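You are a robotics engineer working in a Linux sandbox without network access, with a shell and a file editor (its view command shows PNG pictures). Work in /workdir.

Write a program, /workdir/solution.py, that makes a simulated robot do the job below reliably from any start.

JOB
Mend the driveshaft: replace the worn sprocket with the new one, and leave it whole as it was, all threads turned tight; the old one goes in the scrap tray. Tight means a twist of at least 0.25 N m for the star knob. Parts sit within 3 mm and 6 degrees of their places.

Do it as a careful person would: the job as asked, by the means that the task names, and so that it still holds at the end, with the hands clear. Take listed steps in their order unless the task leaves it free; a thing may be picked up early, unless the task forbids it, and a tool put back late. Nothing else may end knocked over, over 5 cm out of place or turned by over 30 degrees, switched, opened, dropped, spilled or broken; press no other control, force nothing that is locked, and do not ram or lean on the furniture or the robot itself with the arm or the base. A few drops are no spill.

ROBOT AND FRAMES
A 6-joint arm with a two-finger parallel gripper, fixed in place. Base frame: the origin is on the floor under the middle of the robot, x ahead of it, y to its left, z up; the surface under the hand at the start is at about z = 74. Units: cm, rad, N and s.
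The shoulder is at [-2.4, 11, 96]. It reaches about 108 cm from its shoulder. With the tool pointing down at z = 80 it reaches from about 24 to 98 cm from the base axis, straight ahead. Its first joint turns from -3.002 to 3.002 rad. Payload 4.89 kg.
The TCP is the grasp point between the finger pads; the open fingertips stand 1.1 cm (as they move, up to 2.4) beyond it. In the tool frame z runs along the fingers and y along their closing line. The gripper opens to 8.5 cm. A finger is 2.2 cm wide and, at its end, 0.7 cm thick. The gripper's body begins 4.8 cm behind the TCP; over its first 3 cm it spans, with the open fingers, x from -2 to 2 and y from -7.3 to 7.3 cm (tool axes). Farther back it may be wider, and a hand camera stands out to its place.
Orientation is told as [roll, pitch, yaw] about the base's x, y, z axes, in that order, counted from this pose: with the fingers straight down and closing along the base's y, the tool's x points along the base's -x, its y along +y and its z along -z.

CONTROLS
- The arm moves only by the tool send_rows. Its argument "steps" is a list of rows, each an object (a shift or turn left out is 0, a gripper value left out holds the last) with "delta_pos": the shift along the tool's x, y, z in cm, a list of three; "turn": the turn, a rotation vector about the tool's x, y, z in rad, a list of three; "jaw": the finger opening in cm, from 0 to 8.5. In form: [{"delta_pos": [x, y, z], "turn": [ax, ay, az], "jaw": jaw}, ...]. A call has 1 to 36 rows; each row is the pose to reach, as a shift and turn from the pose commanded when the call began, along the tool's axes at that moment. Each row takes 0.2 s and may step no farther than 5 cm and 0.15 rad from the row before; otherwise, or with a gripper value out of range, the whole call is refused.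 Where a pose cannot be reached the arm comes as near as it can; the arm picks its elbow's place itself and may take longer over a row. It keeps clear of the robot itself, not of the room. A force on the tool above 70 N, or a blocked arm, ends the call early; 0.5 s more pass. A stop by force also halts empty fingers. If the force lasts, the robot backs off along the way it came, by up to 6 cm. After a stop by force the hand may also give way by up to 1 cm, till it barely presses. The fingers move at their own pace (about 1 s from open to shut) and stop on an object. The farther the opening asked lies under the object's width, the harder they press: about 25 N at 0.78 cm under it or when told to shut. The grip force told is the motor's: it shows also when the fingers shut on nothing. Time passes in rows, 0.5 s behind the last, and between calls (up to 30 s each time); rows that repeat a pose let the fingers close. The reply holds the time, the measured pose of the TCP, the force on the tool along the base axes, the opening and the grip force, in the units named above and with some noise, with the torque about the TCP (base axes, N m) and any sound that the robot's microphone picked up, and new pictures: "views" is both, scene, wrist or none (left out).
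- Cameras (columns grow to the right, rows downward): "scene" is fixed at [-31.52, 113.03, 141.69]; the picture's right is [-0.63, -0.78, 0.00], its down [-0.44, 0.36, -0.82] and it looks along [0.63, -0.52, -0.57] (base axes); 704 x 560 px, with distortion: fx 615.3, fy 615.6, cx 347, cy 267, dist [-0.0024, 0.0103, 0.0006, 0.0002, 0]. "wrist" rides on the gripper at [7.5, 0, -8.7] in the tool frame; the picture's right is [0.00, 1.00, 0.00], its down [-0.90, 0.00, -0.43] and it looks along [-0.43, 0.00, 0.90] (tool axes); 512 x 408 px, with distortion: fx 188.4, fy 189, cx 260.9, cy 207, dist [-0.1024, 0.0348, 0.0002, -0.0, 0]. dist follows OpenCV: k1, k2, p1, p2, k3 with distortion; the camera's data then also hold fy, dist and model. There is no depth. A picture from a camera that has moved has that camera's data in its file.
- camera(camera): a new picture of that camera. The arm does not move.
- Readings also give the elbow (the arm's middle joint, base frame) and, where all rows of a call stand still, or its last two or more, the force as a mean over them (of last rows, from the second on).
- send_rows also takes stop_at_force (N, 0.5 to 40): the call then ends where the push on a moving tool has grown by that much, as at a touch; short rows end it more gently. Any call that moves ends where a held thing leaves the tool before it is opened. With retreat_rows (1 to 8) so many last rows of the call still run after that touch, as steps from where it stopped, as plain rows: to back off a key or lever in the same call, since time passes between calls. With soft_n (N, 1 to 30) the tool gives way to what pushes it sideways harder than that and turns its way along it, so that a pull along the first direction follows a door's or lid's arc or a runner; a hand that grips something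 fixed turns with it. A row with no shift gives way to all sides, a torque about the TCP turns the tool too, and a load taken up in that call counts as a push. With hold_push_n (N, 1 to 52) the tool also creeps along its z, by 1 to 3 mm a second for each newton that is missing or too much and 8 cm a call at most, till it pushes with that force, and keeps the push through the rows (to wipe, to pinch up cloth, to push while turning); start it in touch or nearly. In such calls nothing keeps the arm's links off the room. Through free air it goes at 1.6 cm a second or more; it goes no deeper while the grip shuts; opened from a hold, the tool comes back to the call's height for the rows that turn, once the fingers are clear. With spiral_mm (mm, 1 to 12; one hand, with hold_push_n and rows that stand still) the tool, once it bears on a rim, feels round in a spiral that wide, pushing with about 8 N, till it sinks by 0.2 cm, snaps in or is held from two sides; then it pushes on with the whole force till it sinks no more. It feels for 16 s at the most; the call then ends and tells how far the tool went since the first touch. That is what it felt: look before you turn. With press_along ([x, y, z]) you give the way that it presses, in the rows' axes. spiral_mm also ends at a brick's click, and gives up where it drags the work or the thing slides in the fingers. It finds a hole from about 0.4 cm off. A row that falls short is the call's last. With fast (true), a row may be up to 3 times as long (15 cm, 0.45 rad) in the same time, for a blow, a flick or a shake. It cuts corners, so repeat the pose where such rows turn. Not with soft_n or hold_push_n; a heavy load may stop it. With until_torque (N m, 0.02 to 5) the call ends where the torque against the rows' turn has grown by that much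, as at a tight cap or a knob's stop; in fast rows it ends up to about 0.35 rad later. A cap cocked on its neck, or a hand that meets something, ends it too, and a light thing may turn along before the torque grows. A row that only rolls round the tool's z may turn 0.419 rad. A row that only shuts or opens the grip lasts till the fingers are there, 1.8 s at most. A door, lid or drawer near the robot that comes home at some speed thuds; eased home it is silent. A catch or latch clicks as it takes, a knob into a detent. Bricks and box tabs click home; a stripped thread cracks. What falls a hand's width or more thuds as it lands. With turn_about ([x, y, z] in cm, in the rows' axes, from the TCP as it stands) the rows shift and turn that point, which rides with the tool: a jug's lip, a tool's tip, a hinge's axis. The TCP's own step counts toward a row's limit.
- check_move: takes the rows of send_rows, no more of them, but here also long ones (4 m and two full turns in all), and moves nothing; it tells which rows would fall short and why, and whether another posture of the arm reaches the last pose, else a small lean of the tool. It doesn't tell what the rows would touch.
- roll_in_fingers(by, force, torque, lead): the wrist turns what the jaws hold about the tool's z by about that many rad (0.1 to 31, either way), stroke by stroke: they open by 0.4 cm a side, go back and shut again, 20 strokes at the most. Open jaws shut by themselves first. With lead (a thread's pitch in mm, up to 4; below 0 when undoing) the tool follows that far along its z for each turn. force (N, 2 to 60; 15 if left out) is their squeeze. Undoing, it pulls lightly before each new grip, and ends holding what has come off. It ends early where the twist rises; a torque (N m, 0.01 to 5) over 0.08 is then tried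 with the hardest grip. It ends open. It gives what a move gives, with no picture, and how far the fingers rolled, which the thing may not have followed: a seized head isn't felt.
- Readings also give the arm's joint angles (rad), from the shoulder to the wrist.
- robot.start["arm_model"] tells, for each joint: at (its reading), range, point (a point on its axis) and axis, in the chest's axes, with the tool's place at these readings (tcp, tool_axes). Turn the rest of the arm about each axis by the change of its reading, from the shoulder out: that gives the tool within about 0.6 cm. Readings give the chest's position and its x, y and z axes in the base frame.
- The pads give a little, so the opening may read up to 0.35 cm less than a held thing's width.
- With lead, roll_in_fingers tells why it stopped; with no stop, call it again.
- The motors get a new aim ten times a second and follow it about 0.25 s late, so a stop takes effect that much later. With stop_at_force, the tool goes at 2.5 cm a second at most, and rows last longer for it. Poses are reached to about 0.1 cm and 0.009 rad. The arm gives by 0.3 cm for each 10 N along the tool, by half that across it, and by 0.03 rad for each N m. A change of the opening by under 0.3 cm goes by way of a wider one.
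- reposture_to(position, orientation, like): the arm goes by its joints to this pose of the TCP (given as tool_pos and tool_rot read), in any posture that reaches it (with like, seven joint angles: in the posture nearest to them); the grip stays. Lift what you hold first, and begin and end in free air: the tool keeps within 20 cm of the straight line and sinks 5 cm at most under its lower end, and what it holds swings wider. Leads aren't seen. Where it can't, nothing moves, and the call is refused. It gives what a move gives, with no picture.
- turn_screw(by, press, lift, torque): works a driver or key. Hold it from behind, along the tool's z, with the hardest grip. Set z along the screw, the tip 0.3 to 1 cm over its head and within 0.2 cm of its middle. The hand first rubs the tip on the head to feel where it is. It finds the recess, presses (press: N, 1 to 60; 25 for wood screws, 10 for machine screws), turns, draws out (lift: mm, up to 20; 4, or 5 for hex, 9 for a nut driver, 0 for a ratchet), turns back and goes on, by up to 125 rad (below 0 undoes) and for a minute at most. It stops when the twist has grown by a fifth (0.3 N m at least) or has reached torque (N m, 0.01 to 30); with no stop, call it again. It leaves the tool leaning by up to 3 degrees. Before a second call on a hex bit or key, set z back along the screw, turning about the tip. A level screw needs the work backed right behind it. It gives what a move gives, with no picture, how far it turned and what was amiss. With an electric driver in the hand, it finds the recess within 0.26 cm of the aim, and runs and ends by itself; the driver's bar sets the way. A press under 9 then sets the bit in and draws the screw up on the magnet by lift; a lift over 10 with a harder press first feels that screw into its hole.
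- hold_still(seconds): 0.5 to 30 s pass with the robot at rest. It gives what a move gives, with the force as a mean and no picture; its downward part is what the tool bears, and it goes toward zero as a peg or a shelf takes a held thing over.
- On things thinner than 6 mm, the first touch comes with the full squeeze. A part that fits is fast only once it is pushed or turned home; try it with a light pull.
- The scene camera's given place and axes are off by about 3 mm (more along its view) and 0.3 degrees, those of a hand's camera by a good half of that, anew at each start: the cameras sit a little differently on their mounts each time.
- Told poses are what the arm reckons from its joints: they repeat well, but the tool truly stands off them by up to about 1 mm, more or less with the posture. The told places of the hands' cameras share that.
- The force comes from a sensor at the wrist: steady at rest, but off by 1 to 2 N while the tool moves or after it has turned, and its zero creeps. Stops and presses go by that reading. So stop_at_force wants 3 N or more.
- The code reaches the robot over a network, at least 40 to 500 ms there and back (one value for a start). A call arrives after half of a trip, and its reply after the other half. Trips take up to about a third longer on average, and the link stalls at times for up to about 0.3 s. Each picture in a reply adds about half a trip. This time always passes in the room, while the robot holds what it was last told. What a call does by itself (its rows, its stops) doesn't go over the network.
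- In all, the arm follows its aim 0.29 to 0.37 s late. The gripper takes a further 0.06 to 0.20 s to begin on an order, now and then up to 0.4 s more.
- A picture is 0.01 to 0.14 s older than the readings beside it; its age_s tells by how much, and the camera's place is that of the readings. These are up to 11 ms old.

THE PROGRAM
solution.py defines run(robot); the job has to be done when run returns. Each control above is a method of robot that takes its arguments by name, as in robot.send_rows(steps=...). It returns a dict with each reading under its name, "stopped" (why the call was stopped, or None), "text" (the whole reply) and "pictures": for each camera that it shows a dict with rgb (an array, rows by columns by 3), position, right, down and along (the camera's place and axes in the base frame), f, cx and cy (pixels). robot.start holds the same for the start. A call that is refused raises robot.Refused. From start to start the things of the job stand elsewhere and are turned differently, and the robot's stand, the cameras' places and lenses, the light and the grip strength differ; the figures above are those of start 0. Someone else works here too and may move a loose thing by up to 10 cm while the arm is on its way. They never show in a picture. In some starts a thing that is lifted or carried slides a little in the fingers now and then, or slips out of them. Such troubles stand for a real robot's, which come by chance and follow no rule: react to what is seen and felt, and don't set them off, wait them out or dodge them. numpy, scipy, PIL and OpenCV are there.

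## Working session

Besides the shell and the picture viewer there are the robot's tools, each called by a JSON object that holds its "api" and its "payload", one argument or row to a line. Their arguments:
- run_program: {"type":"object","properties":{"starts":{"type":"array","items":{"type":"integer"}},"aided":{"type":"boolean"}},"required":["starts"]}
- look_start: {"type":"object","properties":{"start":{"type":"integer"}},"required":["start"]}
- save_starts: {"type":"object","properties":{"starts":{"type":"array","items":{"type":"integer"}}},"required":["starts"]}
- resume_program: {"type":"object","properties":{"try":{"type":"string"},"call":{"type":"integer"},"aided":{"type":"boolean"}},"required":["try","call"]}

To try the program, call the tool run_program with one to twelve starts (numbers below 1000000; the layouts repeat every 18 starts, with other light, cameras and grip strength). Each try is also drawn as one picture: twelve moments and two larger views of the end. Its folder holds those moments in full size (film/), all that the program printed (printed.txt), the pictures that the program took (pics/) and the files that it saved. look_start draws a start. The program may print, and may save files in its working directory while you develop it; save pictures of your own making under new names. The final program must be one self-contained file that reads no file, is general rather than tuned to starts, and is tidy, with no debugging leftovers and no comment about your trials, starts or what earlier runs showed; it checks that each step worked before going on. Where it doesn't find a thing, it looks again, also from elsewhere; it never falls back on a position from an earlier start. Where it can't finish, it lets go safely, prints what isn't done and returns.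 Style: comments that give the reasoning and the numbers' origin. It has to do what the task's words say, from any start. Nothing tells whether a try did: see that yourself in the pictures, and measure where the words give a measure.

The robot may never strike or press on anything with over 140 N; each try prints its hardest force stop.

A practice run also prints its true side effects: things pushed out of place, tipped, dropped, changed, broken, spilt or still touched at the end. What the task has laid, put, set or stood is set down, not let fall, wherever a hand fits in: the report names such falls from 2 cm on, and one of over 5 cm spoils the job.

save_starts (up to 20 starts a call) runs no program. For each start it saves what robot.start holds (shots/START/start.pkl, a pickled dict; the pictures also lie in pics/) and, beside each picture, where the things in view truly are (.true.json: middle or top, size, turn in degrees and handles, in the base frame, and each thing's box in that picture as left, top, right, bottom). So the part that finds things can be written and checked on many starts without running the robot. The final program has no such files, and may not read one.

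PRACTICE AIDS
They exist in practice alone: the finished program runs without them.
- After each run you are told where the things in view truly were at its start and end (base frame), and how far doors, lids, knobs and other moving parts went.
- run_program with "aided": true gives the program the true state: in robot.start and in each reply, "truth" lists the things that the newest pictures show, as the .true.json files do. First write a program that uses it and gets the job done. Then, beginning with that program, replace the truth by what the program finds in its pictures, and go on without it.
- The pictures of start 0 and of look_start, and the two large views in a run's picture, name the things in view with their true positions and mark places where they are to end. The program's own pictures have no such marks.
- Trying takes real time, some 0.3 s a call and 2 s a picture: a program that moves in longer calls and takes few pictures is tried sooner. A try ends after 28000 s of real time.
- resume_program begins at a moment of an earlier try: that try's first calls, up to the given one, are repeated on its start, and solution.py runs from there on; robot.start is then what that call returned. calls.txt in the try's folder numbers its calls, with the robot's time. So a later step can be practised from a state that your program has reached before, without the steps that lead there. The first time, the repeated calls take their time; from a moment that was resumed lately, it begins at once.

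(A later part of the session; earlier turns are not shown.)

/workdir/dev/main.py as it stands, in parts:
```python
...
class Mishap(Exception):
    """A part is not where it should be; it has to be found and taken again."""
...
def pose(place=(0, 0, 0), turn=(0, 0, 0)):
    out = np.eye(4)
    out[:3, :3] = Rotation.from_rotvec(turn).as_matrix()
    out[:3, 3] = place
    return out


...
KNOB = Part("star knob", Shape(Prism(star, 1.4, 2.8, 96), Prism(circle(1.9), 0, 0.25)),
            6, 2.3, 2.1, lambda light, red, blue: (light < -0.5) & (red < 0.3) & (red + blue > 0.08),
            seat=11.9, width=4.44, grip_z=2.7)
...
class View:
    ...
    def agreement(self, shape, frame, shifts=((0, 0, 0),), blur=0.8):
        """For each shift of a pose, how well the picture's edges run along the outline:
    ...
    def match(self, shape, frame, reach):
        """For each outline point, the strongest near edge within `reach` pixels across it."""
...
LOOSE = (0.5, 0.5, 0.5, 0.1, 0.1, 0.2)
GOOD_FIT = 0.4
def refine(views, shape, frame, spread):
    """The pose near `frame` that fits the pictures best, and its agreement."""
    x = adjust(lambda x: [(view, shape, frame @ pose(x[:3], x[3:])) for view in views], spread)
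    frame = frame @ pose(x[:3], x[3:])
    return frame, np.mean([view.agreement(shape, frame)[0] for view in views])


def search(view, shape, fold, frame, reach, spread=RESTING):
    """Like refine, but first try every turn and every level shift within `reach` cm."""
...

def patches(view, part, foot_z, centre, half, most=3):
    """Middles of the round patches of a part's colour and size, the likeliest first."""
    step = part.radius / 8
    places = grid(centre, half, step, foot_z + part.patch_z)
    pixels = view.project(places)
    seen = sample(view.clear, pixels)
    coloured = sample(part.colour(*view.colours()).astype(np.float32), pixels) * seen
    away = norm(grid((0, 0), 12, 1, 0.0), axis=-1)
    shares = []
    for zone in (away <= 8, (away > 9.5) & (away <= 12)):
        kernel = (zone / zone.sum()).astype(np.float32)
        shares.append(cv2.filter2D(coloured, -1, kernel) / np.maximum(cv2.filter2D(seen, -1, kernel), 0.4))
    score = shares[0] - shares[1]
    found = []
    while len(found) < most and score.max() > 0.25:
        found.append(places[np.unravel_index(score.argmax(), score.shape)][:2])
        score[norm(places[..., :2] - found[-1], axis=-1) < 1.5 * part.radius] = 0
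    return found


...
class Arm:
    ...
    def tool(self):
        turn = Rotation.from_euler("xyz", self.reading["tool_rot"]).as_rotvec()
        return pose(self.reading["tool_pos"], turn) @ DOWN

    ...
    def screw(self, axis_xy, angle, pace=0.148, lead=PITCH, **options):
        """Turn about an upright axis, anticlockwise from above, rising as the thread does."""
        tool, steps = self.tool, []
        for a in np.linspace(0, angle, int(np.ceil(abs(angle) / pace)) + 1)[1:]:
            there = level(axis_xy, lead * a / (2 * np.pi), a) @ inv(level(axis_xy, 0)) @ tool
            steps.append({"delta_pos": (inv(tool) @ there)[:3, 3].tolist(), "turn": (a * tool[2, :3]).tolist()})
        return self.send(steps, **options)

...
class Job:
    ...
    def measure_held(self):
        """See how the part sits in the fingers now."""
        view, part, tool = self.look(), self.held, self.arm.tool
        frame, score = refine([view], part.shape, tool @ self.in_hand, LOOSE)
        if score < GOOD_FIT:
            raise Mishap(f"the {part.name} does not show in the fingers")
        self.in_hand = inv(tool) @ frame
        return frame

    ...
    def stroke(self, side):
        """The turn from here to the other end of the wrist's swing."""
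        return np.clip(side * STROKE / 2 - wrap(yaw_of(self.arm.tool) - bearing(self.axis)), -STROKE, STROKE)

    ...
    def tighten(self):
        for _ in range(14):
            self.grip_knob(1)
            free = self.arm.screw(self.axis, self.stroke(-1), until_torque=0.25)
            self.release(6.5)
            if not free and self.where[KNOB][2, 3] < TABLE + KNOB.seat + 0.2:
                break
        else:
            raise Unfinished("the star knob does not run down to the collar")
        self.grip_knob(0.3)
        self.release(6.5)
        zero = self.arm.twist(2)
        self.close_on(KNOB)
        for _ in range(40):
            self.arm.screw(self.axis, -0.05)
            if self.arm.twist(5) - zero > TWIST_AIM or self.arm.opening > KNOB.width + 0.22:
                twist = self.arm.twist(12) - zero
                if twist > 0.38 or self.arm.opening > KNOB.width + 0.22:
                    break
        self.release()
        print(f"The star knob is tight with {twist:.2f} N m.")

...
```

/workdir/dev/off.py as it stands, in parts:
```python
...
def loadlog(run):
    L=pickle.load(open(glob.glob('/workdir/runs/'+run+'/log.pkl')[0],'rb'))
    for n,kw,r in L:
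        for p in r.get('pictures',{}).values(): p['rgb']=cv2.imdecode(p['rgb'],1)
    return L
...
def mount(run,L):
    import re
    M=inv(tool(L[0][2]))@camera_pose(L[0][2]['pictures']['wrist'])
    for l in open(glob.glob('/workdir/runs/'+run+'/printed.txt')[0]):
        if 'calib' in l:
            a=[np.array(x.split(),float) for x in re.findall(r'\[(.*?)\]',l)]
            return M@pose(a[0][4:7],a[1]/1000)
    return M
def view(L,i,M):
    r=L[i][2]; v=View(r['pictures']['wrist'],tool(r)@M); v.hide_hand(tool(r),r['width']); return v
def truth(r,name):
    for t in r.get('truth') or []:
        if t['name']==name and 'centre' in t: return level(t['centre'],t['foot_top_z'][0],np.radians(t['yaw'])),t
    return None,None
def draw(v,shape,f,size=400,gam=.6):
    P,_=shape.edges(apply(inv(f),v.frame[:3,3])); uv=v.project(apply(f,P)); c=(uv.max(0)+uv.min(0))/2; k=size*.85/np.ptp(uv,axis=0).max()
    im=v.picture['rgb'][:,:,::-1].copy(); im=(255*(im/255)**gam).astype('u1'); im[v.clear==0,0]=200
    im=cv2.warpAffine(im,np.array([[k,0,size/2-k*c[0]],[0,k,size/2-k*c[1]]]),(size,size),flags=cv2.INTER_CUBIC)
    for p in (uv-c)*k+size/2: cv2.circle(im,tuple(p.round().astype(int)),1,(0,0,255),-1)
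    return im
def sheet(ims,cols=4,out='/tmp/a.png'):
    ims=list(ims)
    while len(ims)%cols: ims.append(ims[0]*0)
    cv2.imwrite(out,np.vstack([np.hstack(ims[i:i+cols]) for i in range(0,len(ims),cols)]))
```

{"api": "run_program", "payload": {
  "starts": [0,1,2,3],
  "aided": true
}}

```text
start 0: the program ran to its end; ended at 612 s after 318 calls; force stops 0; side effects: none; picture: runs/009_start0/film.png
truly, at the start (base frame, cm): new sprocket middle [36.5, 43.2, 76.2], turned 131.0 degrees; spacer collar middle [39.2, 60.5, 84.9], turned -45.0 degrees; star knob middle [39.2, 60.5, 87.3], turned -45.0 degrees; worn sprocket middle [39.2, 60.5, 81.7], turned -45.0 degrees; scrap tray top [18.4, 86.3, 74.4], turned -45.0 degrees
truly, at the end (base frame, cm): new sprocket middle [39.2, 60.4, 81.7], turned 135.0 degrees; spacer collar middle [39.3, 60.5, 84.9], turned -45.0 degrees; star knob middle [39.2, 60.5, 87.3], turned 110.0 degrees; worn sprocket middle [18.7, 85.9, 76.6], turned -13.0 degrees; scrap tray top [18.4, 86.3, 74.4], turned -45.0 degrees; leaflet middle [58.2, 83.9, 87.3], turned -60.0 degrees

start 1: the program ran to its end; ended at 638 s after 357 calls; force stops 0; side effects: none; picture: runs/009_start1/film.png
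truly, at the start (base frame, cm): new sprocket middle [48.8, 39.2, 76.2], turned 102.0 degrees; spacer collar middle [35.7, 56.9, 84.9], turned -45.0 degrees; star knob middle [35.7, 56.9, 87.3], turned -45.0 degrees; worn sprocket middle [35.7, 56.9, 81.7], turned -45.0 degrees; scrap tray top [14.8, 82.7, 74.4], turned -45.0 degrees
truly, at the end (base frame, cm): new sprocket middle [35.7, 56.9, 81.7], turned 135.0 degrees; spacer collar middle [35.7, 56.9, 84.9], turned -44.0 degrees; star knob middle [35.7, 56.9, 87.3], turned 49.0 degrees; worn sprocket middle [15.9, 81.9, 76.6], turned -11.0 degrees; leaflet middle [43.2, 90.4, 87.3], turned -47.0 degrees

start 2: the program ran to its end; ended at 246 s after 112 calls; force stops 0; side effects: none; picture: runs/009_start2/film.png
truly, at the start (base frame, cm): new sprocket middle [59.8, 43.9, 76.2], turned -143.0 degrees; spacer collar middle [39.3, 60.4, 84.9], turned -45.0 degrees; star knob middle [39.3, 60.4, 87.3], turned -45.0 degrees; worn sprocket middle [39.3, 60.4, 81.7], turned -45.0 degrees; scrap tray top [18.4, 86.3, 74.4], turned -45.0 degrees
truly, at the end (base frame, cm): new sprocket middle [59.8, 43.9, 76.2], turned -143.0 degrees; spacer collar middle [39.3, 60.4, 84.9], turned -45.0 degrees; star knob middle [30.4, 46.8, 75.4], turned 115.0 degrees; worn sprocket middle [39.3, 60.4, 81.7], turned -45.0 degrees; scrap tray top [18.4, 86.3, 74.4], turned -45.0 degrees

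start 3: the program crashed; ended at 913 s after 527 calls; force stops 0; side effects: none; picture: runs/009_start3/film.png
truly, at the start (base frame, cm): new sprocket middle [70.8, 37.2, 76.2], turned -14.0 degrees; spacer collar middle [46.3, 53.4, 84.9], turned -45.0 degrees; star knob middle [46.3, 53.4, 87.3], turned -45.0 degrees; worn sprocket middle [46.3, 53.4, 81.7], turned -45.0 degrees; scrap tray top [25.5, 79.2, 74.4], turned -45.0 degrees
truly, at the end (base frame, cm): new sprocket middle [46.3, 53.4, 81.7], turned 45.0 degrees; spacer collar middle [46.4, 53.4, 84.9], turned -45.0 degrees; star knob middle [46.3, 53.4, 87.4], turned 162.0 degrees; worn sprocket middle [25.6, 78.7, 76.6], turned -18.0 degrees; scrap tray top [25.5, 79.2, 74.4], turned -45.0 degrees; scrap tray middle [25.5, 79.2, 75.5], turned -45.0 degrees; leaflet middle [55.3, 89.4, 87.3], turned -36.0 degrees
                                                                                                                                                                                                                                                                                                                                                                                                                                                                                                                                                                                                                                                                                                                                                                                                                                                                                                                                                                                                                                                                                                                                                                                                                                                                                                                                                                                                                                                                                                                                 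                                                                                                                                                                                                                                                                                                                                                                                       
Traceback (most recent call last):
  File "solution.py", line 962, in run
    try: _run(_log)
         ~~~~^^^^^^
  File "solution.py", line 910, in run
    steps[0][1]()
    ~~~~~~~~~~~^^
  File "solution.py", line 879, in tighten
    print(f"The star knob is tight with {twist:.2f} N m.")
                                         ^^^^^
UnboundLocalError: cannot access local variable 'twist' where it is not associated with a value
```

```bash
cd /workdir && for s in 0 1 2 3; do echo == $s; grep -v '^#\|^   ' runs/009_start$s/printed.txt | cut -c1-300 | head -8; done; tail -22 runs/009_start2/printed.txt | cut -c1-230; grep -n 'EXTRA' runs/009*/printed.txt | cut -c1-300 | head
```

```text
== 0
The star knob is tight with 0.41 N m.
The drive shaft is mended.
cpu 11
== 1
The star knob is tight with 0.40 N m.
The drive shaft is mended.
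cpu 11
== 2
Trying again: the star knob does not show in the fingers.
Trying again: the star knob does not show in the fingers.
Trying again: the star knob does not show in the fingers.
Trying again: the star knob does not show in the fingers.
Trying again: the star knob does not show in the fingers.
Trying again: the star knob does not show in the fingers.
Stopped: the star knob could not be brought to its place. Not done: set the star knob aside; set the spacer collar aside; put the worn sprocket in the scrap tray; fit the new sprocket; fit the spacer collar; start the star knob on its thread; tighten the star knob.
cpu 7
== 3
cpu 13
Traceback (most recent call last):
  File "solution.py", line 962, in run
  File "solution.py", line 910, in run
  File "solution.py", line 879, in tighten
#100 park>look_past>look>look t229 [27.22, 49.93, 77.43] [0.0, 0.002, 1.075] F [0.1, -0.1, -0.7] Tz 0.01 w 4.44 42.7  
#101 carry>go_over>move>move t231 [32.78, 44.45, 77.38] [0.004, 0.0, 0.932] F [-0.4, 1.0, -0.8] Tz -0.02 w 4.44 42.5  
#102 set_down>measure_held>look>look t232 [32.78, 44.41, 77.37] [0.004, 0.0, 0.932] F [-0.7, 0.9, -0.8] Tz -0.02 w 4.44 42.8  
    fit star knob park>set_down>measure_held>refine score 0.33 [32.61 44.32 74.94] y55.4 t6.2 | true [32.8, 44.4, 75.6] foot 74.1 y114.0 t1
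Trying again: the star knob does not show in the fingers.
#103 carry>go_over>move>move t233 [32.78, 44.41, 77.37] [0.004, 0.0, 0.932] F [-0.7, 0.7, -0.7] Tz -0.01 w 4.44 42.2  
#104 park>look_past>look>look t234 [32.79, 44.41, 77.37] [0.004, 0.0, 0.932] F [-0.8, 0.7, -0.7] Tz -0.01 w 4.44 42.5  
#105 carry>go_over>move>move t236 [24.64, 52.43, 77.34] [-0.003, -0.001, 1.133] F [0.2, -0.3, -0.6] Tz 0.02 w 4.44 42.7  
#106 set_down>measure_held>look>look t236 [24.66, 52.43, 77.32] [-0.007, 0.0, 1.136] F [0.2, 0.0, -0.8] Tz 0.02 w 4.44 42.9  
    fit star knob park>set_down>measure_held>refine score 0.35 [24.54 52.3  74.91] y66.4 t6.7 | true [24.7, 52.5, 75.5] foot 74.0 y125.0 t1
Trying again: the star knob does not show in the fingers.
#107 carry>go_over>move>move t238 [24.79, 52.5, 77.32] [0.004, 0.0, 1.127] F [0.1, -0.3, -0.8] Tz 0.0 w 4.44 42.7  
#108 park>look_past>look>look t238 [24.79, 52.49, 77.32] [0.002, 0.002, 1.127] F [0.1, -0.3, -0.6] Tz 0.0 w 4.44 42.7  
#109 carry>go_over>move>move t240 [30.23, 46.88, 77.32] [-0.004, -0.005, 0.995] F [-0.4, 0.7, -0.3] Tz -0.02 w 4.44 42.6  
#110 set_down>measure_held>look>look t241 [30.19, 46.9, 77.32] [-0.004, -0.005, 0.995] F [-0.6, 0.8, -0.5] Tz -0.02 w 4.44 42.5  
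    fit star knob park>set_down>measure_held>refine score 0.29 [30.08 46.81 74.84] y59.0 t6.7 | true [30.2, 46.9, 75.5] foot 74.0 y117.0 t1
Trying again: the star knob does not show in the fingers.
Stopped: the star knob could not be brought to its place. Not done: set the star knob aside; set the spacer collar aside; put the worn sprocket in the scrap tray; fit the new sprocket; fit the spacer collar; start the star knob on
#111 withdraw>jaw t243 [30.19, 46.91, 77.31] [-0.004, -0.005, 0.995] F [-0.3, 0.6, 0.0] Tz -0.02 w 8.47 0.1  
#112 withdraw>move t246 [30.28, 46.96, 106.0] [-0.004, -0.005, 0.995] F [-0.3, 0.6, -0.7] Tz -0.02 w 8.47 0.1  
cpu 7
                                                                                                                                                                                                                                      
```

```bash
cd /workdir && cat > dev/tw.py <<'E'
import sys,re,numpy as np,glob
# compact view of the tightening
for d in sys.argv[1:]:
    print('==',d); acc=[]
    for l in open(d+'/printed.txt'):
        m=re.match(r'#(\d+) (\S+) t(\d+) (\[.*?\]) (\[.*?\]) F (\[.*?\]) Tz (\S+) w (\S+) (\S+)(.*)',l)
        if not m or not re.search('tight|start_thread|cinch',m[2]): continue
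        if m[2].endswith('twist'): acc.append(float(m[7])); continue
        if acc: print('      twist n%d mean %.2f sd %.2f'%(len(acc),np.mean(acc),np.std(acc))); acc=[]
        if 'grip_knob' in m[2] or 'look' in m[2] or 'go_over' in m[2]: continue
        print(m[1],m[2][-28:],'z',eval(m[4])[2],'yaw %.1f'%np.degrees(eval(m[5])[2]),m[6],m[7],'w',m[8],m[9],m[10][:60])
E
python3 dev/tw.py runs/009_start3 | head -90
```

```text
== runs/009_start3
219 start_thread>lift>move>move z 91.15 yaw 48.8 [1.0, -0.2, -0.5] -0.01 w 4.45 41.9   
221 tart_thread>turn_wrist>screw z 91.11 yaw 123.9 [0.4, -1.2, -0.8] -0.05 w 4.45 41.0   
222 tart_thread>turn_wrist>screw z 91.16 yaw -161.1 [1.0, -0.7, -0.3] -0.08 w 4.45 42.1   
224 art_thread>line_up>move>move z 90.2 yaw -161.1 [0.8, -1.3, -0.3] -0.08 w 4.45 42.1   
225 t_thread>line_up>settle>move z 90.16 yaw -161.1 [0.6, -0.9, -0.5] -0.08 w 4.45 41.8   
226 t_thread>line_up>settle>move z 90.13 yaw -161.1 [0.3, -0.8, -0.3] -0.08 w 4.45 41.7   
227 t_thread>line_up>settle>move z 90.25 yaw -161.1 [0.8, -0.4, -0.4] -0.07 w 4.45 41.5   
229 start_thread>move>move z 89.53 yaw -161.1 [-0.5, -0.9, 1.2] 0.0 w 4.45 41.2  STOP stopped in row 11: the force on the tool changed by as
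      twist n1 mean -0.01 sd 0.00
231 start_thread>screw z 89.38 yaw -100.7 [2.8, 3.6, 2.9] 0.22 w 4.45 42.3   
232 start_thread>knob_is_fast z 89.38 yaw -100.8 [5.9, 5.3, -4.7] 0.2 w 4.45 41.5   
233 start_thread>knob_is_fast z 89.38 yaw -100.8 [1.6, 4.6, 3.7] 0.19 w 4.45 41.4   
234 start_thread>release>jaw z 89.38 yaw -100.8 [-1.5, 2.0, -1.3] 0.22 w 6.53 0.0   
240 tighten>screw z 89.3 yaw -75.1 [-1.9, 3.2, 0.1] 0.18 w 4.45 41.9  STOP stopped in row 34: the torque grew by the amount asked
241 tighten>release>jaw z 89.3 yaw -74.7 [-1.6, 2.7, -0.6] 0.22 w 6.53 0.0   
247 tighten>screw z 89.21 yaw -86.6 [-0.3, 3.3, -0.2] 0.19 w 4.45 41.8  STOP stopped in row 31: the torque grew by the amount asked
248 tighten>release>jaw z 89.22 yaw -86.5 [-0.8, 2.7, -0.9] 0.23 w 6.53 0.1   
256 tighten>screw z 89.05 yaw -85.4 [0.1, 2.9, -1.4] 0.19 w 4.45 41.5  STOP stopped in row 30: the torque grew by the amount asked
257 tighten>release>jaw z 89.04 yaw -84.7 [-1.1, 2.0, -1.3] 0.21 w 6.53 0.1   
262 tighten>screw z 88.96 yaw -82.1 [-0.3, 3.6, 0.2] 0.19 w 4.45 41.7  STOP stopped in row 31: the torque grew by the amount asked
263 tighten>release>jaw z 88.96 yaw -81.6 [-1.0, 2.7, -0.8] 0.22 w 6.53 0.1   
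271 tighten>screw z 88.9 yaw -63.4 [-2.8, 3.1, 1.2] 0.17 w 4.45 41.8  STOP stopped in row 28: the torque grew by the amount asked
272 tighten>release>jaw z 88.9 yaw -63.2 [-0.7, 2.6, -0.9] 0.2 w 6.53 0.1   
277 tighten>screw z 88.75 yaw -83.3 [-0.4, 2.3, -1.0] 0.19 w 4.45 41.9  STOP stopped in row 33: the torque grew by the amount asked
278 tighten>release>jaw z 88.75 yaw -82.7 [-1.2, 2.3, -0.8] 0.21 w 6.53 0.2   
283 tighten>release>jaw z 88.77 yaw 97.1 [-1.0, 0.7, -0.2] 0.03 w 6.53 0.1   
      twist n2 mean 0.04 sd 0.01
286 tighten>close_on>jaw z 88.79 yaw 97.1 [0.7, -1.1, -0.8] -0.02 w 4.45 41.2   
287 tighten>screw z 88.79 yaw 94.0 [-2.8, 1.2, 0.9] 0.07 w 4.45 41.4   
      twist n5 mean 0.07 sd 0.02
293 tighten>screw z 88.79 yaw 91.1 [-2.8, 0.8, 1.0] 0.06 w 4.45 41.8   
      twist n5 mean 0.03 sd 0.02
299 tighten>screw z 88.79 yaw 88.6 [-2.6, -0.1, 1.2] 0.08 w 4.45 41.5   
      twist n5 mean 0.05 sd 0.03
305 tighten>screw z 88.78 yaw 85.5 [0.1, 0.6, -0.7] 0.07 w 4.45 41.8   
      twist n5 mean 0.04 sd 0.03
311 tighten>screw z 88.78 yaw 82.8 [0.9, 1.3, -0.1] 0.06 w 4.45 41.8   
      twist n5 mean 0.07 sd 0.02
317 tighten>screw z 88.78 yaw 79.7 [0.4, -0.2, 0.5] 0.05 w 4.45 42.1   
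      twist n5 mean 0.07 sd 0.03
323 tighten>screw z 88.78 yaw 76.8 [-3.7, 1.9, 0.5] 0.1 w 4.45 41.5   
      twist n5 mean 0.06 sd 0.03
329 tighten>screw z 88.77 yaw 74.1 [-1.1, -0.8, 0.9] 0.07 w 4.45 41.9   
      twist n5 mean 0.03 sd 0.03
335 tighten>screw z 88.77 yaw 71.3 [-2.7, 2.2, -1.0] 0.09 w 4.45 41.6   
      twist n5 mean 0.04 sd 0.03
341 tighten>screw z 88.77 yaw 68.2 [-4.4, 1.5, 1.1] 0.09 w 4.45 42.1   
      twist n5 mean 0.02 sd 0.02
347 tighten>screw z 88.76 yaw 65.6 [-4.3, 1.5, 1.1] 0.1 w 4.45 41.6   
      twist n5 mean 0.05 sd 0.03
353 tighten>screw z 88.76 yaw 62.6 [1.0, -1.2, -0.7] 0.04 w 4.45 42.0   
      twist n5 mean 0.03 sd 0.02
359 tighten>screw z 88.74 yaw 59.6 [-0.5, 1.7, -0.9] 0.11 w 4.45 42.1   
      twist n5 mean 0.06 sd 0.04
365 tighten>screw z 88.71 yaw 57.0 [-4.4, 0.7, 1.2] 0.1 w 4.45 41.2   
      twist n5 mean 0.08 sd 0.03
371 tighten>screw z 88.69 yaw 53.9 [-0.5, 2.5, -0.6] 0.12 w 4.45 41.7   
      twist n5 mean 0.07 sd 0.04
377 tighten>screw z 88.71 yaw 51.1 [-4.1, 1.9, -0.9] 0.11 w 4.45 41.8   
      twist n5 mean 0.08 sd 0.04
383 tighten>screw z 88.72 yaw 48.2 [-4.2, -0.1, 0.9] 0.09 w 4.45 42.0   
      twist n5 mean 0.06 sd 0.03
389 tighten>screw z 88.71 yaw 45.5 [-3.2, 3.2, -0.9] 0.13 w 4.45 42.2   
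      twist n5 mean 0.11 sd 0.03
395 tighten>screw z 88.71 yaw 42.6 [1.1, -0.3, -0.8] 0.04 w 4.45 41.7   
      twist n5 mean 0.12 sd 0.02
401 tighten>screw z 88.71 yaw 39.7 [0.1, 3.2, -0.8] 0.11 w 4.45 41.6   
      twist n5 mean 0.07 sd 0.04
407 tighten>screw z 88.71 yaw 36.9 [0.1, 2.4, -0.7] 0.13 w 4.45 41.6   
      twist n5 mean 0.09 sd 0.02
413 tighten>screw z 88.71 yaw 34.0 [-2.7, 0.5, -1.0] 0.11 w 4.45 41.9   
      twist n5 mean 0.07 sd 0.03
419 tighten>screw z 88.71 yaw 31.2 [0.4, 1.6, -1.1] 0.12 w 4.45 42.2   
      twist n5 mean 0.08 sd 0.03
425 tighten>screw z 88.71 yaw 28.4 [-3.7, 0.4, -0.1] 0.14 w 4.45 41.9   
      twist n5 mean 0.11 sd 0.04
431 tighten>screw z 88.71 yaw 25.7 [1.0, 0.8, -0.9] 0.09 w 4.45 41.9   
      twist n5 mean 0.07 sd 0.03
437 tighten>screw z 88.71 yaw 22.5 [-3.5, 2.5, -0.8] 0.15 w 4.45 41.9   
      twist n5 mean 0.08 sd 0.03
443 tighten>screw z 88.71 yaw 19.9 [0.5, 2.8, -1.5] 0.16 w 4.45 42.0   
      twist n5 mean 0.13 sd 0.03
449 tighten>screw z 88.71 yaw 16.8 [1.0, 2.3, -0.7] 0.12 w 4.45 41.9   
      twist n5 mean 0.10 sd 0.03
455 tighten>screw z 88.71 yaw 14.2 [-2.8, 2.2, -1.1] 0.15 w 4.45 41.8   
      twist n5 mean 0.11 sd 0.03
461 tighten>screw z 88.71 yaw 11.1 [-0.9, 2.3, -0.8] 0.16 w 4.45 42.1   
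      twist n5 mean 0.13 sd 0.03
467 tighten>screw z 88.71 yaw 8.3 [0.5, -0.1, -0.6] 0.1 w 4.45 41.3   
```

```bash
cd /workdir && grep -n -A32 '^#7[0-9].*knob_is_fast' runs/009_start2/printed.txt | tail -36 | cut -c1-215; cat > /tmp/w.py <<'E'
import sys; sys.path.insert(0,'dev')
from off import *
run='009_start2'; L=loadlog(run); M=mount(run,L); ims=[]
for i,(n,kw,r) in enumerate(L):
    if i>65 and 'wrist' in r.get('pictures',{}):
        f,t=truth(r,'star knob'); v=view(L,i,M); ims.append(draw(v,KNOB.shape,f)); print(i,r['tool_pos'],t['centre'],t['tilt'],'%.2f'%refine([v],KNOB.shape,f,LOOSE)[1])
sheet(ims[:8])
E
python3 /tmp/w.py
```

```text
91:#79 unscrew>knob_is_fast t199 [39.28, 60.39, 90.0] [-0.005, 0.003, -2.895] F [1.5, -4.4, -0.2] Tz 0.14 w 4.44 42.9  
92-#80 unscrew>lift>move>move t200 [39.26, 60.38, 91.17] [-0.005, 0.005, -2.895] F [0.1, -0.5, -0.3] Tz -0.02 w 4.44 43.2  
93-#81 carry>go_over>move>move t206 [29.82, 47.42, 91.19] [-0.005, 0.0, 1.016] F [-0.3, 1.5, -0.6] Tz -0.05 w 4.44 42.3  
94-#82 park>look_past>look>look t207 [29.83, 47.43, 91.18] [-0.005, 0.0, 1.016] F [-0.8, 1.5, -1.0] Tz -0.05 w 4.44 42.9  
95-#83 carry>go_over>move>move t208 [29.7, 47.34, 91.18] [0.004, 0.004, 1.007] F [-0.4, 1.5, -0.4] Tz -0.05 w 4.44 42.5  
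96-#84 set_down>measure_held>look>look t209 [29.71, 47.35, 91.17] [0.004, 0.004, 1.007] F [-0.5, 1.6, -0.6] Tz -0.06 w 4.44 42.9  
97-    fit star knob park>set_down>measure_held>refine score 0.44 [29.53 47.32 88.7 ] y59.3 t6.9 | true [29.7, 47.4, 89.4] foot 87.9 y118.0 t1
98-#85 park>set_down>move>move t211 [29.99, 47.82, 81.91] [-0.063, 0.101, 1.009] F [0.1, 1.5, -0.6] Tz -0.03 w 4.44 42.9  
99-#86 set_down>measure_held>look>look t212 [29.97, 47.81, 81.93] [-0.063, 0.101, 1.009] F [0.2, 1.2, -0.5] Tz -0.03 w 4.44 43.1  
100-    fit star knob park>set_down>measure_held>refine score 0.47 [29.81 47.39 79.57] y59.1 t2.8 | true [30.0, 47.6, 80.2] foot 78.3 y118.0 t7
101-#87 park>set_down>move>move t215 [30.0, 47.68, 77.39] [-0.023, 0.087, 1.014] F [-0.7, -0.3, -1.1] Tz -0.02 w 4.44 43.1  
102-#88 park>set_down>move>move t216 [30.0, 47.68, 77.38] [-0.019, 0.086, 1.014] F [0.0, 0.5, 0.1] Tz 0.01 w 4.44 42.7 STOP stopped in row 3: the force on the tool changed by as much as was asked; the commanded pose
103-#89 park>set_down>move>twist t217 [30.0, 47.68, 77.38] [-0.019, 0.086, 1.014] F [0.1, 0.2, 0.1] Tz 0.0 w 4.44 42.8  
104-#90 set_down>measure_held>look>look t218 [30.0, 47.68, 77.38] [-0.021, 0.086, 1.014] F [0.0, 0.2, 0.3] Tz 0.0 w 4.44 42.8  
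105-    fit star knob park>set_down>measure_held>refine score 0.28 [29.79 47.39 74.72] y59.8 t1.2 | true [30.0, 47.6, 75.6] foot 73.9 y118.0 t5
106-Trying again: the star knob does not show in the fingers.
107-#91 carry>go_over>move>move t219 [29.69, 47.48, 77.45] [0.009, -0.004, 1.016] F [-0.2, 1.0, -0.6] Tz 0.0 w 4.44 42.6  
108-#92 park>look_past>look>look t220 [29.69, 47.47, 77.45] [0.009, -0.004, 1.016] F [-0.2, 0.7, -1.1] Tz 0.01 w 4.44 43.1  
109-#93 carry>go_over>move>move t222 [35.76, 42.41, 77.4] [-0.002, 0.003, 0.871] F [-0.7, 0.7, -0.6] Tz 0.01 w 4.44 42.9  
110-#94 set_down>measure_held>look>look t222 [35.76, 42.4, 77.39] [-0.004, 0.003, 0.869] F [-0.9, 0.7, -0.4] Tz 0.0 w 4.44 42.7  
111-    fit star knob park>set_down>measure_held>refine score 0.30 [35.6  42.29 74.98] y50.2 t6.2 | true [35.8, 42.4, 75.6] foot 74.1 y110.0 t1
112-Trying again: the star knob does not show in the fingers.
113-#95 carry>go_over>move>move t223 [35.75, 42.39, 77.37] [0.0, -0.004, 0.869] F [-0.8, 1.0, -0.8] Tz -0.02 w 4.44 43.0  
114-#96 park>look_past>look>look t224 [35.75, 42.39, 77.37] [0.0, -0.004, 0.869] F [-0.7, 1.1, -0.7] Tz -0.01 w 4.44 42.9  
115-#97 carry>go_over>move>move t226 [27.21, 49.93, 77.45] [-0.002, 0.002, 1.075] F [0.0, 0.0, -0.9] Tz 0.0 w 4.44 42.8  
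116-#98 set_down>measure_held>look>look t227 [27.22, 49.93, 77.43] [0.0, 0.002, 1.075] F [0.3, -0.1, -0.4] Tz 0.01 w 4.44 42.6  
117-    fit star knob park>set_down>measure_held>refine score 0.31 [27.09 49.81 74.97] y62.9 t5.8 | true [27.3, 50.0, 75.6] foot 74.1 y122.0 t1
118-Trying again: the star knob does not show in the fingers.
119-#99 carry>go_over>move>move t228 [27.22, 49.93, 77.43] [0.0, 0.002, 1.075] F [0.0, -0.3, -0.6] Tz 0.01 w 4.44 42.5  
120-#100 park>look_past>look>look t229 [27.22, 49.93, 77.43] [0.0, 0.002, 1.075] F [0.1, -0.1, -0.7] Tz 0.01 w 4.44 42.7  
121-#101 carry>go_over>move>move t231 [32.78, 44.45, 77.38] [0.004, 0.0, 0.932] F [-0.4, 1.0, -0.8] Tz -0.02 w 4.44 42.5  
122-#102 set_down>measure_held>look>look t232 [32.78, 44.41, 77.37] [0.004, 0.0, 0.932] F [-0.7, 0.9, -0.8] Tz -0.02 w 4.44 42.8  
123-    fit star knob park>set_down>measure_held>refine score 0.33 [32.61 44.32 74.94] y55.4 t6.2 | true [32.8, 44.4, 75.6] foot 74.1 y114.0 t1
71 [39.24, 60.44, 89.45] [39.3, 60.4, 88.2] 0 0.87
82 [29.83, 47.43, 91.18] [29.9, 47.4, 89.4] 1 0.77
84 [29.71, 47.35, 91.17] [29.7, 47.4, 89.4] 1 0.78
86 [29.97, 47.81, 81.93] [30.0, 47.6, 80.2] 7 0.78
90 [30.0, 47.68, 77.38] [30.0, 47.6, 75.6] 5 0.82
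92 [29.69, 47.47, 77.45] [29.7, 47.5, 75.7] 1 0.83
94 [35.76, 42.4, 77.39] [35.8, 42.4, 75.6] 1 0.79
96 [35.75, 42.39, 77.37] [35.8, 42.4, 75.6] 1 0.78
98 [27.22, 49.93, 77.43] [27.3, 50.0, 75.6] 1 0.82
100 [27.22, 49.93, 77.43] [27.3, 50.0, 75.6] 1 0.84
102 [32.78, 44.41, 77.37] [32.8, 44.4, 75.6] 1 0.79
104 [32.79, 44.41, 77.37] [32.8, 44.4, 75.6] 1 0.80
106 [24.66, 52.43, 77.32] [24.7, 52.5, 75.5] 1 0.81
108 [24.79, 52.49, 77.32] [24.8, 52.5, 75.5] 1 0.82
110 [30.19, 46.9, 77.32] [30.2, 46.9, 75.5] 1 0.81
```

View /tmp/a.png

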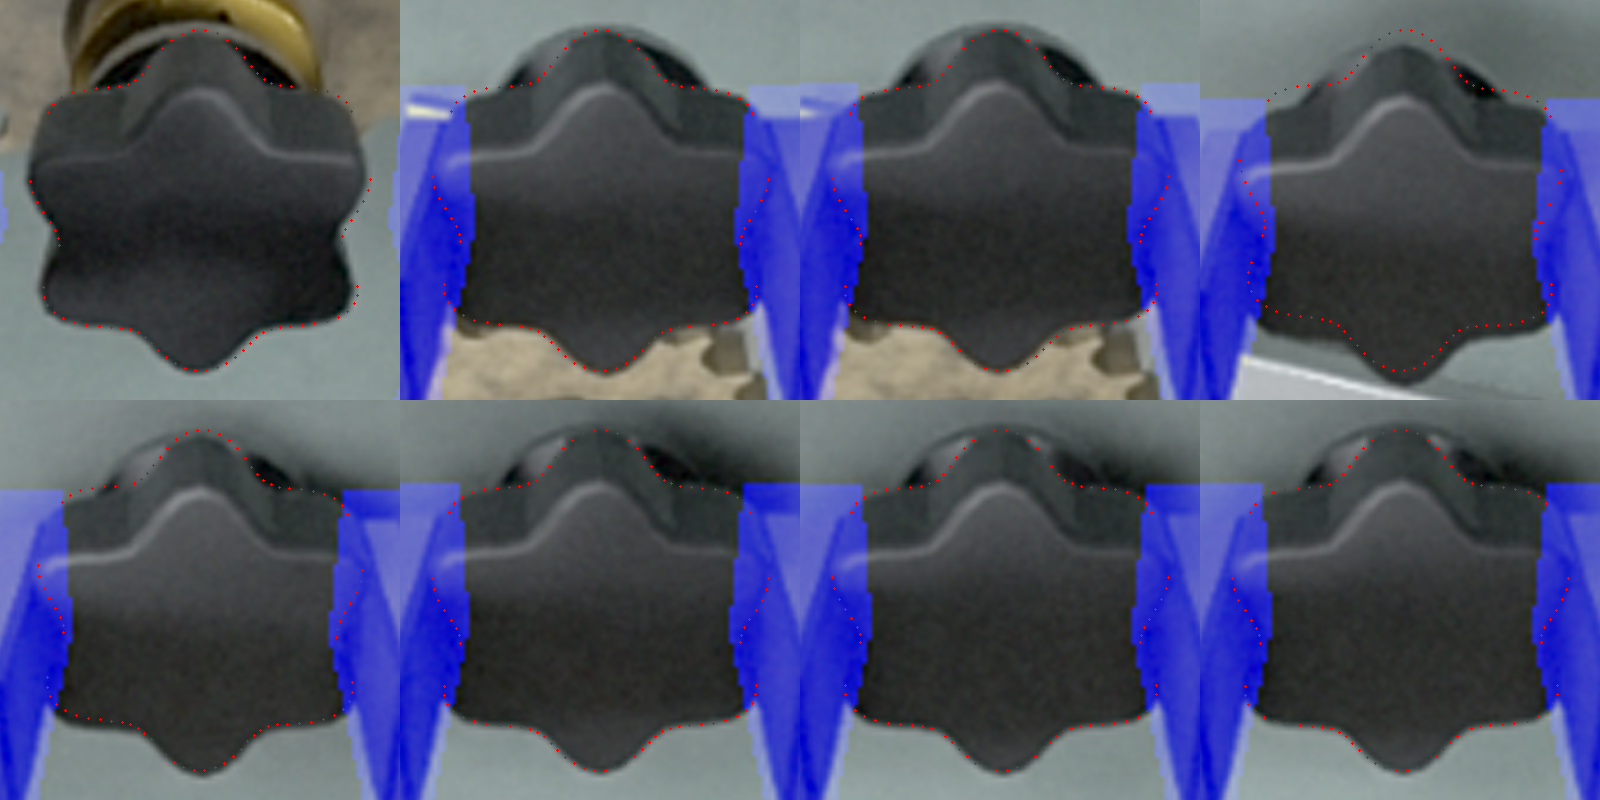

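```bash
cd /workdir && python3 - <<'E'
s=open('dev/main.py').read()
def rep(a,b):
    global s
    assert s.count(a)==1,(s.count(a),a)
    s=s.replace(a,b)
rep('''        frame, score = refine([view], part.shape, tool @ self.in_hand, LOOSE)
        if score < GOOD_FIT:
            raise Mishap(f"the {part.name} does not show in the fingers")''','''        frame, score = search_held(view, part.shape, tool, self.in_hand)
        if score < GOOD_FIT:
            raise Mishap(f"the {part.name} does not show in the fingers")''')
rep('''def patches(''','''def search_held(view, shape, tool, in_hand):
    shifts = np.array([(x, 0, z) for x in np.arange(-1, 1.01, 0.1) for z in np.arange(-1, 1.6, 0.2)]) @ tool[:3, :3].T
    tries = []
    for pitch in (0, -0.12, 0.12, -0.24, 0.24):
        frame = tool @ pose(turn=(0, pitch, 0)) @ in_hand
        scores = view.agreement(shape, frame, shifts, 1.2)
        tries.append((scores.max() - 0.2 * abs(pitch), pose(shifts[scores.argmax()]) @ frame))
    return refine([view], shape, max(tries, key=lambda t: t[0])[1], (0.5, 0.2, 0.5, 0.005, 0.02, 0.2))


def patches(''')
rep('''            free = self.arm.screw(self.axis, self.stroke(-1), until_torque=0.25)
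''','''            third = self.stroke(-1) / 3
            free = all(self.arm.screw(self.axis, third, until_torque=0.25) for _ in range(3))
''')
rep('''        for _ in range(40):
''','''        twist = 0
        for _ in range(20):
''')
open('dev/main.py','w').write(s)
E
cat dev/main.py dev/wrap.py > solution.py; python3 dev/tw.py runs/009_start0 runs/009_start1 | cut -c1-150
```

```text
== runs/009_start0
203 start_thread>lift>move>move z 91.12 yaw 64.8 [1.0, 0.4, -0.8] -0.04 w 4.44 24.6   
205 tart_thread>turn_wrist>screw z 91.0 yaw 132.2 [1.2, 0.5, -0.7] 0.04 w 4.44 25.1   
206 tart_thread>turn_wrist>screw z 91.02 yaw -152.8 [1.6, 0.7, -1.3] 0.05 w 4.44 25.0   
208 art_thread>line_up>move>move z 90.15 yaw -152.9 [1.3, 1.0, -1.3] 0.07 w 4.44 25.0   
209 t_thread>line_up>settle>move z 90.16 yaw -152.9 [1.5, 1.1, -1.0] 0.06 w 4.44 24.0   
210 t_thread>line_up>settle>move z 90.23 yaw -152.9 [1.5, 1.2, -1.4] 0.05 w 4.44 24.8   
211 t_thread>line_up>settle>move z 90.09 yaw -152.9 [1.7, 0.9, -1.1] 0.06 w 4.44 24.3   
213 start_thread>move>move z 89.57 yaw -152.9 [-0.5, -0.4, -0.5] 0.0 w 4.44 24.5  STOP stopped in row 9: the force on the tool changed by as 
      twist n1 mean 0.00 sd 0.00
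215 start_thread>screw z 89.41 yaw -93.1 [-2.0, -4.6, 5.6] -0.21 w 4.44 25.0   
216 start_thread>knob_is_fast z 89.41 yaw -93.0 [-3.4, -2.5, -6.1] -0.23 w 4.44 24.9   
217 start_thread>knob_is_fast z 89.41 yaw -93.0 [-5.1, -4.2, 3.3] -0.2 w 4.44 24.6   
218 start_thread>release>jaw z 89.21 yaw -92.9 [-3.5, -3.2, 2.0] -0.24 w 6.53 0.0   
226 tighten>screw z 89.31 yaw -93.2 [-3.3, -3.4, 5.7] -0.21 w 4.44 24.2   
227 tighten>release>jaw z 89.22 yaw -92.7 [-3.2, -3.0, 3.0] -0.24 w 6.53 0.0   
232 tighten>screw z 89.14 yaw -93.0 [-3.8, -3.4, 5.3] -0.19 w 4.44 24.8   
233 tighten>release>jaw z 89.1 yaw -93.0 [-3.5, -3.3, 2.7] -0.23 w 6.53 0.1   
241 tighten>screw z 89.01 yaw -92.9 [-1.1, -6.1, 4.7] -0.19 w 4.44 25.0   
242 tighten>release>jaw z 88.94 yaw -92.9 [-3.0, -3.4, 2.5] -0.23 w 6.53 0.2   
250 tighten>screw z 88.79 yaw -93.0 [-1.8, -3.3, 2.6] -0.27 w 4.44 24.8   
251 tighten>release>jaw z 88.79 yaw -93.0 [-3.7, -2.7, 2.9] -0.25 w 6.53 0.1   
259 tighten>screw z 88.64 yaw -93.2 [-3.5, -4.6, 3.2] -0.27 w 4.44 25.0   
260 tighten>release>jaw z 88.64 yaw -93.2 [-3.0, -3.4, 3.1] -0.24 w 6.53 0.1   
268 tighten>screw z 88.67 yaw 58.0 [-0.6, -0.8, 0.6] -0.54 w 4.44 25.1  STOP stopped in row 20: the torque grew by the amount asked
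269 tighten>release>jaw z 88.68 yaw 59.1 [-1.3, -0.6, 0.7] -0.06 w 6.53 0.0   
276 tighten>release>jaw z 88.63 yaw 118.2 [-0.4, -0.9, 0.0] -0.01 w 6.53 0.0   
      twist n2 mean -0.02 sd 0.00
279 tighten>close_on>jaw z 88.64 yaw 118.2 [1.3, 2.0, 0.3] 0.01 w 4.44 24.8   
280 tighten>screw z 88.63 yaw 116.2 [0.1, 0.0, 0.0] 0.56 w 4.44 24.6   
      twist n5 mean 0.12 sd 0.11
286 tighten>screw z 88.6 yaw 113.7 [-1.8, -1.7, 1.7] 0.76 w 4.49 23.9   
      twist n5 mean 0.31 sd 0.20
292 tighten>screw z 88.57 yaw 110.9 [-1.7, -1.0, -0.2] 0.77 w 4.49 24.8   
      twist n5 mean 0.39 sd 0.15
298 tighten>screw z 88.51 yaw 108.6 [-0.7, -0.5, -0.8] 0.92 w 4.49 25.1   
      twist n17 mean 0.41 sd 0.21
316 tighten>release>jaw z 88.62 yaw 106.6 [-0.4, -0.6, 0.2] -0.03 w 8.52 0.1   
== runs/009_start1
210 start_thread>lift>move>move z 91.53 yaw 58.2 [0.4, 0.2, -1.6] 0.0 w 4.44 36.0   
212 tart_thread>turn_wrist>screw z 91.42 yaw 132.9 [-1.0, -1.4, -0.6] 0.02 w 4.44 35.6   
213 tart_thread>turn_wrist>screw z 91.45 yaw -152.3 [-1.2, -1.4, -1.0] 0.02 w 4.44 35.7   
215 art_thread>line_up>move>move z 90.65 yaw -152.4 [-0.7, -1.4, -0.9] 0.03 w 4.44 35.7   
216 t_thread>line_up>settle>move z 90.61 yaw -152.4 [-1.1, -1.8, -0.9] 0.03 w 4.44 35.8   
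217 t_thread>line_up>settle>move z 90.58 yaw -152.4 [-0.8, -2.0, -1.0] 0.03 w 4.44 35.4   
218 t_thread>line_up>settle>move z 90.6 yaw -152.4 [-0.9, -1.9, -1.0] 0.02 w 4.44 35.8   
220 start_thread>move>move z 89.91 yaw -152.4 [0.4, 1.2, -0.8] 0.0 w 4.44 35.7  STOP stopped in row 10: the force on the tool changed by as
      twist n1 mean -0.01 sd 0.00
222 start_thread>screw z 89.77 yaw -91.7 [4.3, 4.6, 4.7] -0.01 w 4.44 36.0   
223 start_thread>knob_is_fast z 89.77 yaw -91.8 [5.1, 5.3, -5.0] -0.04 w 4.44 36.0   
224 start_thread>knob_is_fast z 89.77 yaw -91.7 [3.1, 1.0, 5.4] -0.09 w 4.44 35.6   
225 start_thread>release>jaw z 89.77 yaw -91.7 [4.3, 4.8, -1.1] -0.03 w 6.52 0.1   
233 tighten>screw z 89.21 yaw -92.3 [5.0, 4.9, -1.2] 0.03 w 4.44 35.9   
234 tighten>release>jaw z 89.21 yaw -92.3 [4.6, 4.9, -1.2] 0.0 w 6.52 0.0   
242 tighten>screw z 89.13 yaw -91.6 [5.4, 8.2, -1.4] 0.01 w 4.44 35.7   
243 tighten>release>jaw z 89.13 yaw -91.8 [4.3, 5.1, -1.1] -0.02 w 6.52 0.0   
249 tighten>screw z 88.98 yaw -91.9 [5.0, 8.6, -0.9] 0.03 w 4.44 35.6   
250 tighten>release>jaw z 89.0 yaw -91.8 [4.6, 5.4, -1.2] -0.03 w 6.52 0.1   
258 tighten>screw z 88.86 yaw -92.3 [-0.5, 7.9, 3.4] 0.01 w 4.44 35.4   
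259 tighten>release>jaw z 88.86 yaw -92.5 [5.4, 4.6, -1.6] -0.02 w 6.52 0.0   
267 tighten>screw z 88.58 yaw -92.1 [2.7, 8.4, -1.2] 0.03 w 4.44 35.6   
268 tighten>release>jaw z 88.58 yaw -92.2 [5.0, 5.5, -1.8] -0.03 w 6.52 0.1   
276 tighten>screw z 88.56 yaw 60.6 [0.6, 4.1, -1.0] -0.26 w 4.44 35.8  STOP stopped in row 19: the torque grew by the amount asked
277 tighten>release>jaw z 88.56 yaw 61.3 [1.3, 1.5, -0.7] -0.01 w 6.52 0.0   
285 tighten>release>jaw z 88.48 yaw 121.2 [0.3, 0.8, -0.5] 0.02 w 6.52 0.0   
      twist n2 mean 0.03 sd 0.00
288 tighten>close_on>jaw z 88.49 yaw 121.2 [-1.5, -1.4, 0.3] -0.06 w 4.44 35.7   
289 tighten>screw z 88.49 yaw 119.4 [2.3, 1.8, 0.0] 0.4 w 4.44 36.0   
      twist n5 mean 0.14 sd 0.08
295 tighten>screw z 88.45 yaw 116.6 [2.7, 1.6, -0.8] 0.36 w 4.44 36.2   
      twist n5 mean 0.36 sd 0.14
301 tighten>screw z 88.47 yaw 114.0 [0.0, 0.0, -1.1] 0.56 w 4.44 35.5   
      twist n17 mean 0.40 sd 0.21
319 tighten>screw z 88.44 yaw 111.5 [-0.7, -0.6, -0.4] 1.0 w 4.44 36.2   
      twist n17 mean 0.42 sd 0.24
337 tighten>screw z 88.5 yaw 108.7 [2.1, 0.8, -0.8] 1.11 w 4.48 35.7   
      twist n17 mean 0.53 sd 0.32
355 tighten>release>jaw z 88.48 yaw 106.9 [0.2, 0.6, -0.5] 0.01 w 8.48 0.1   
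```

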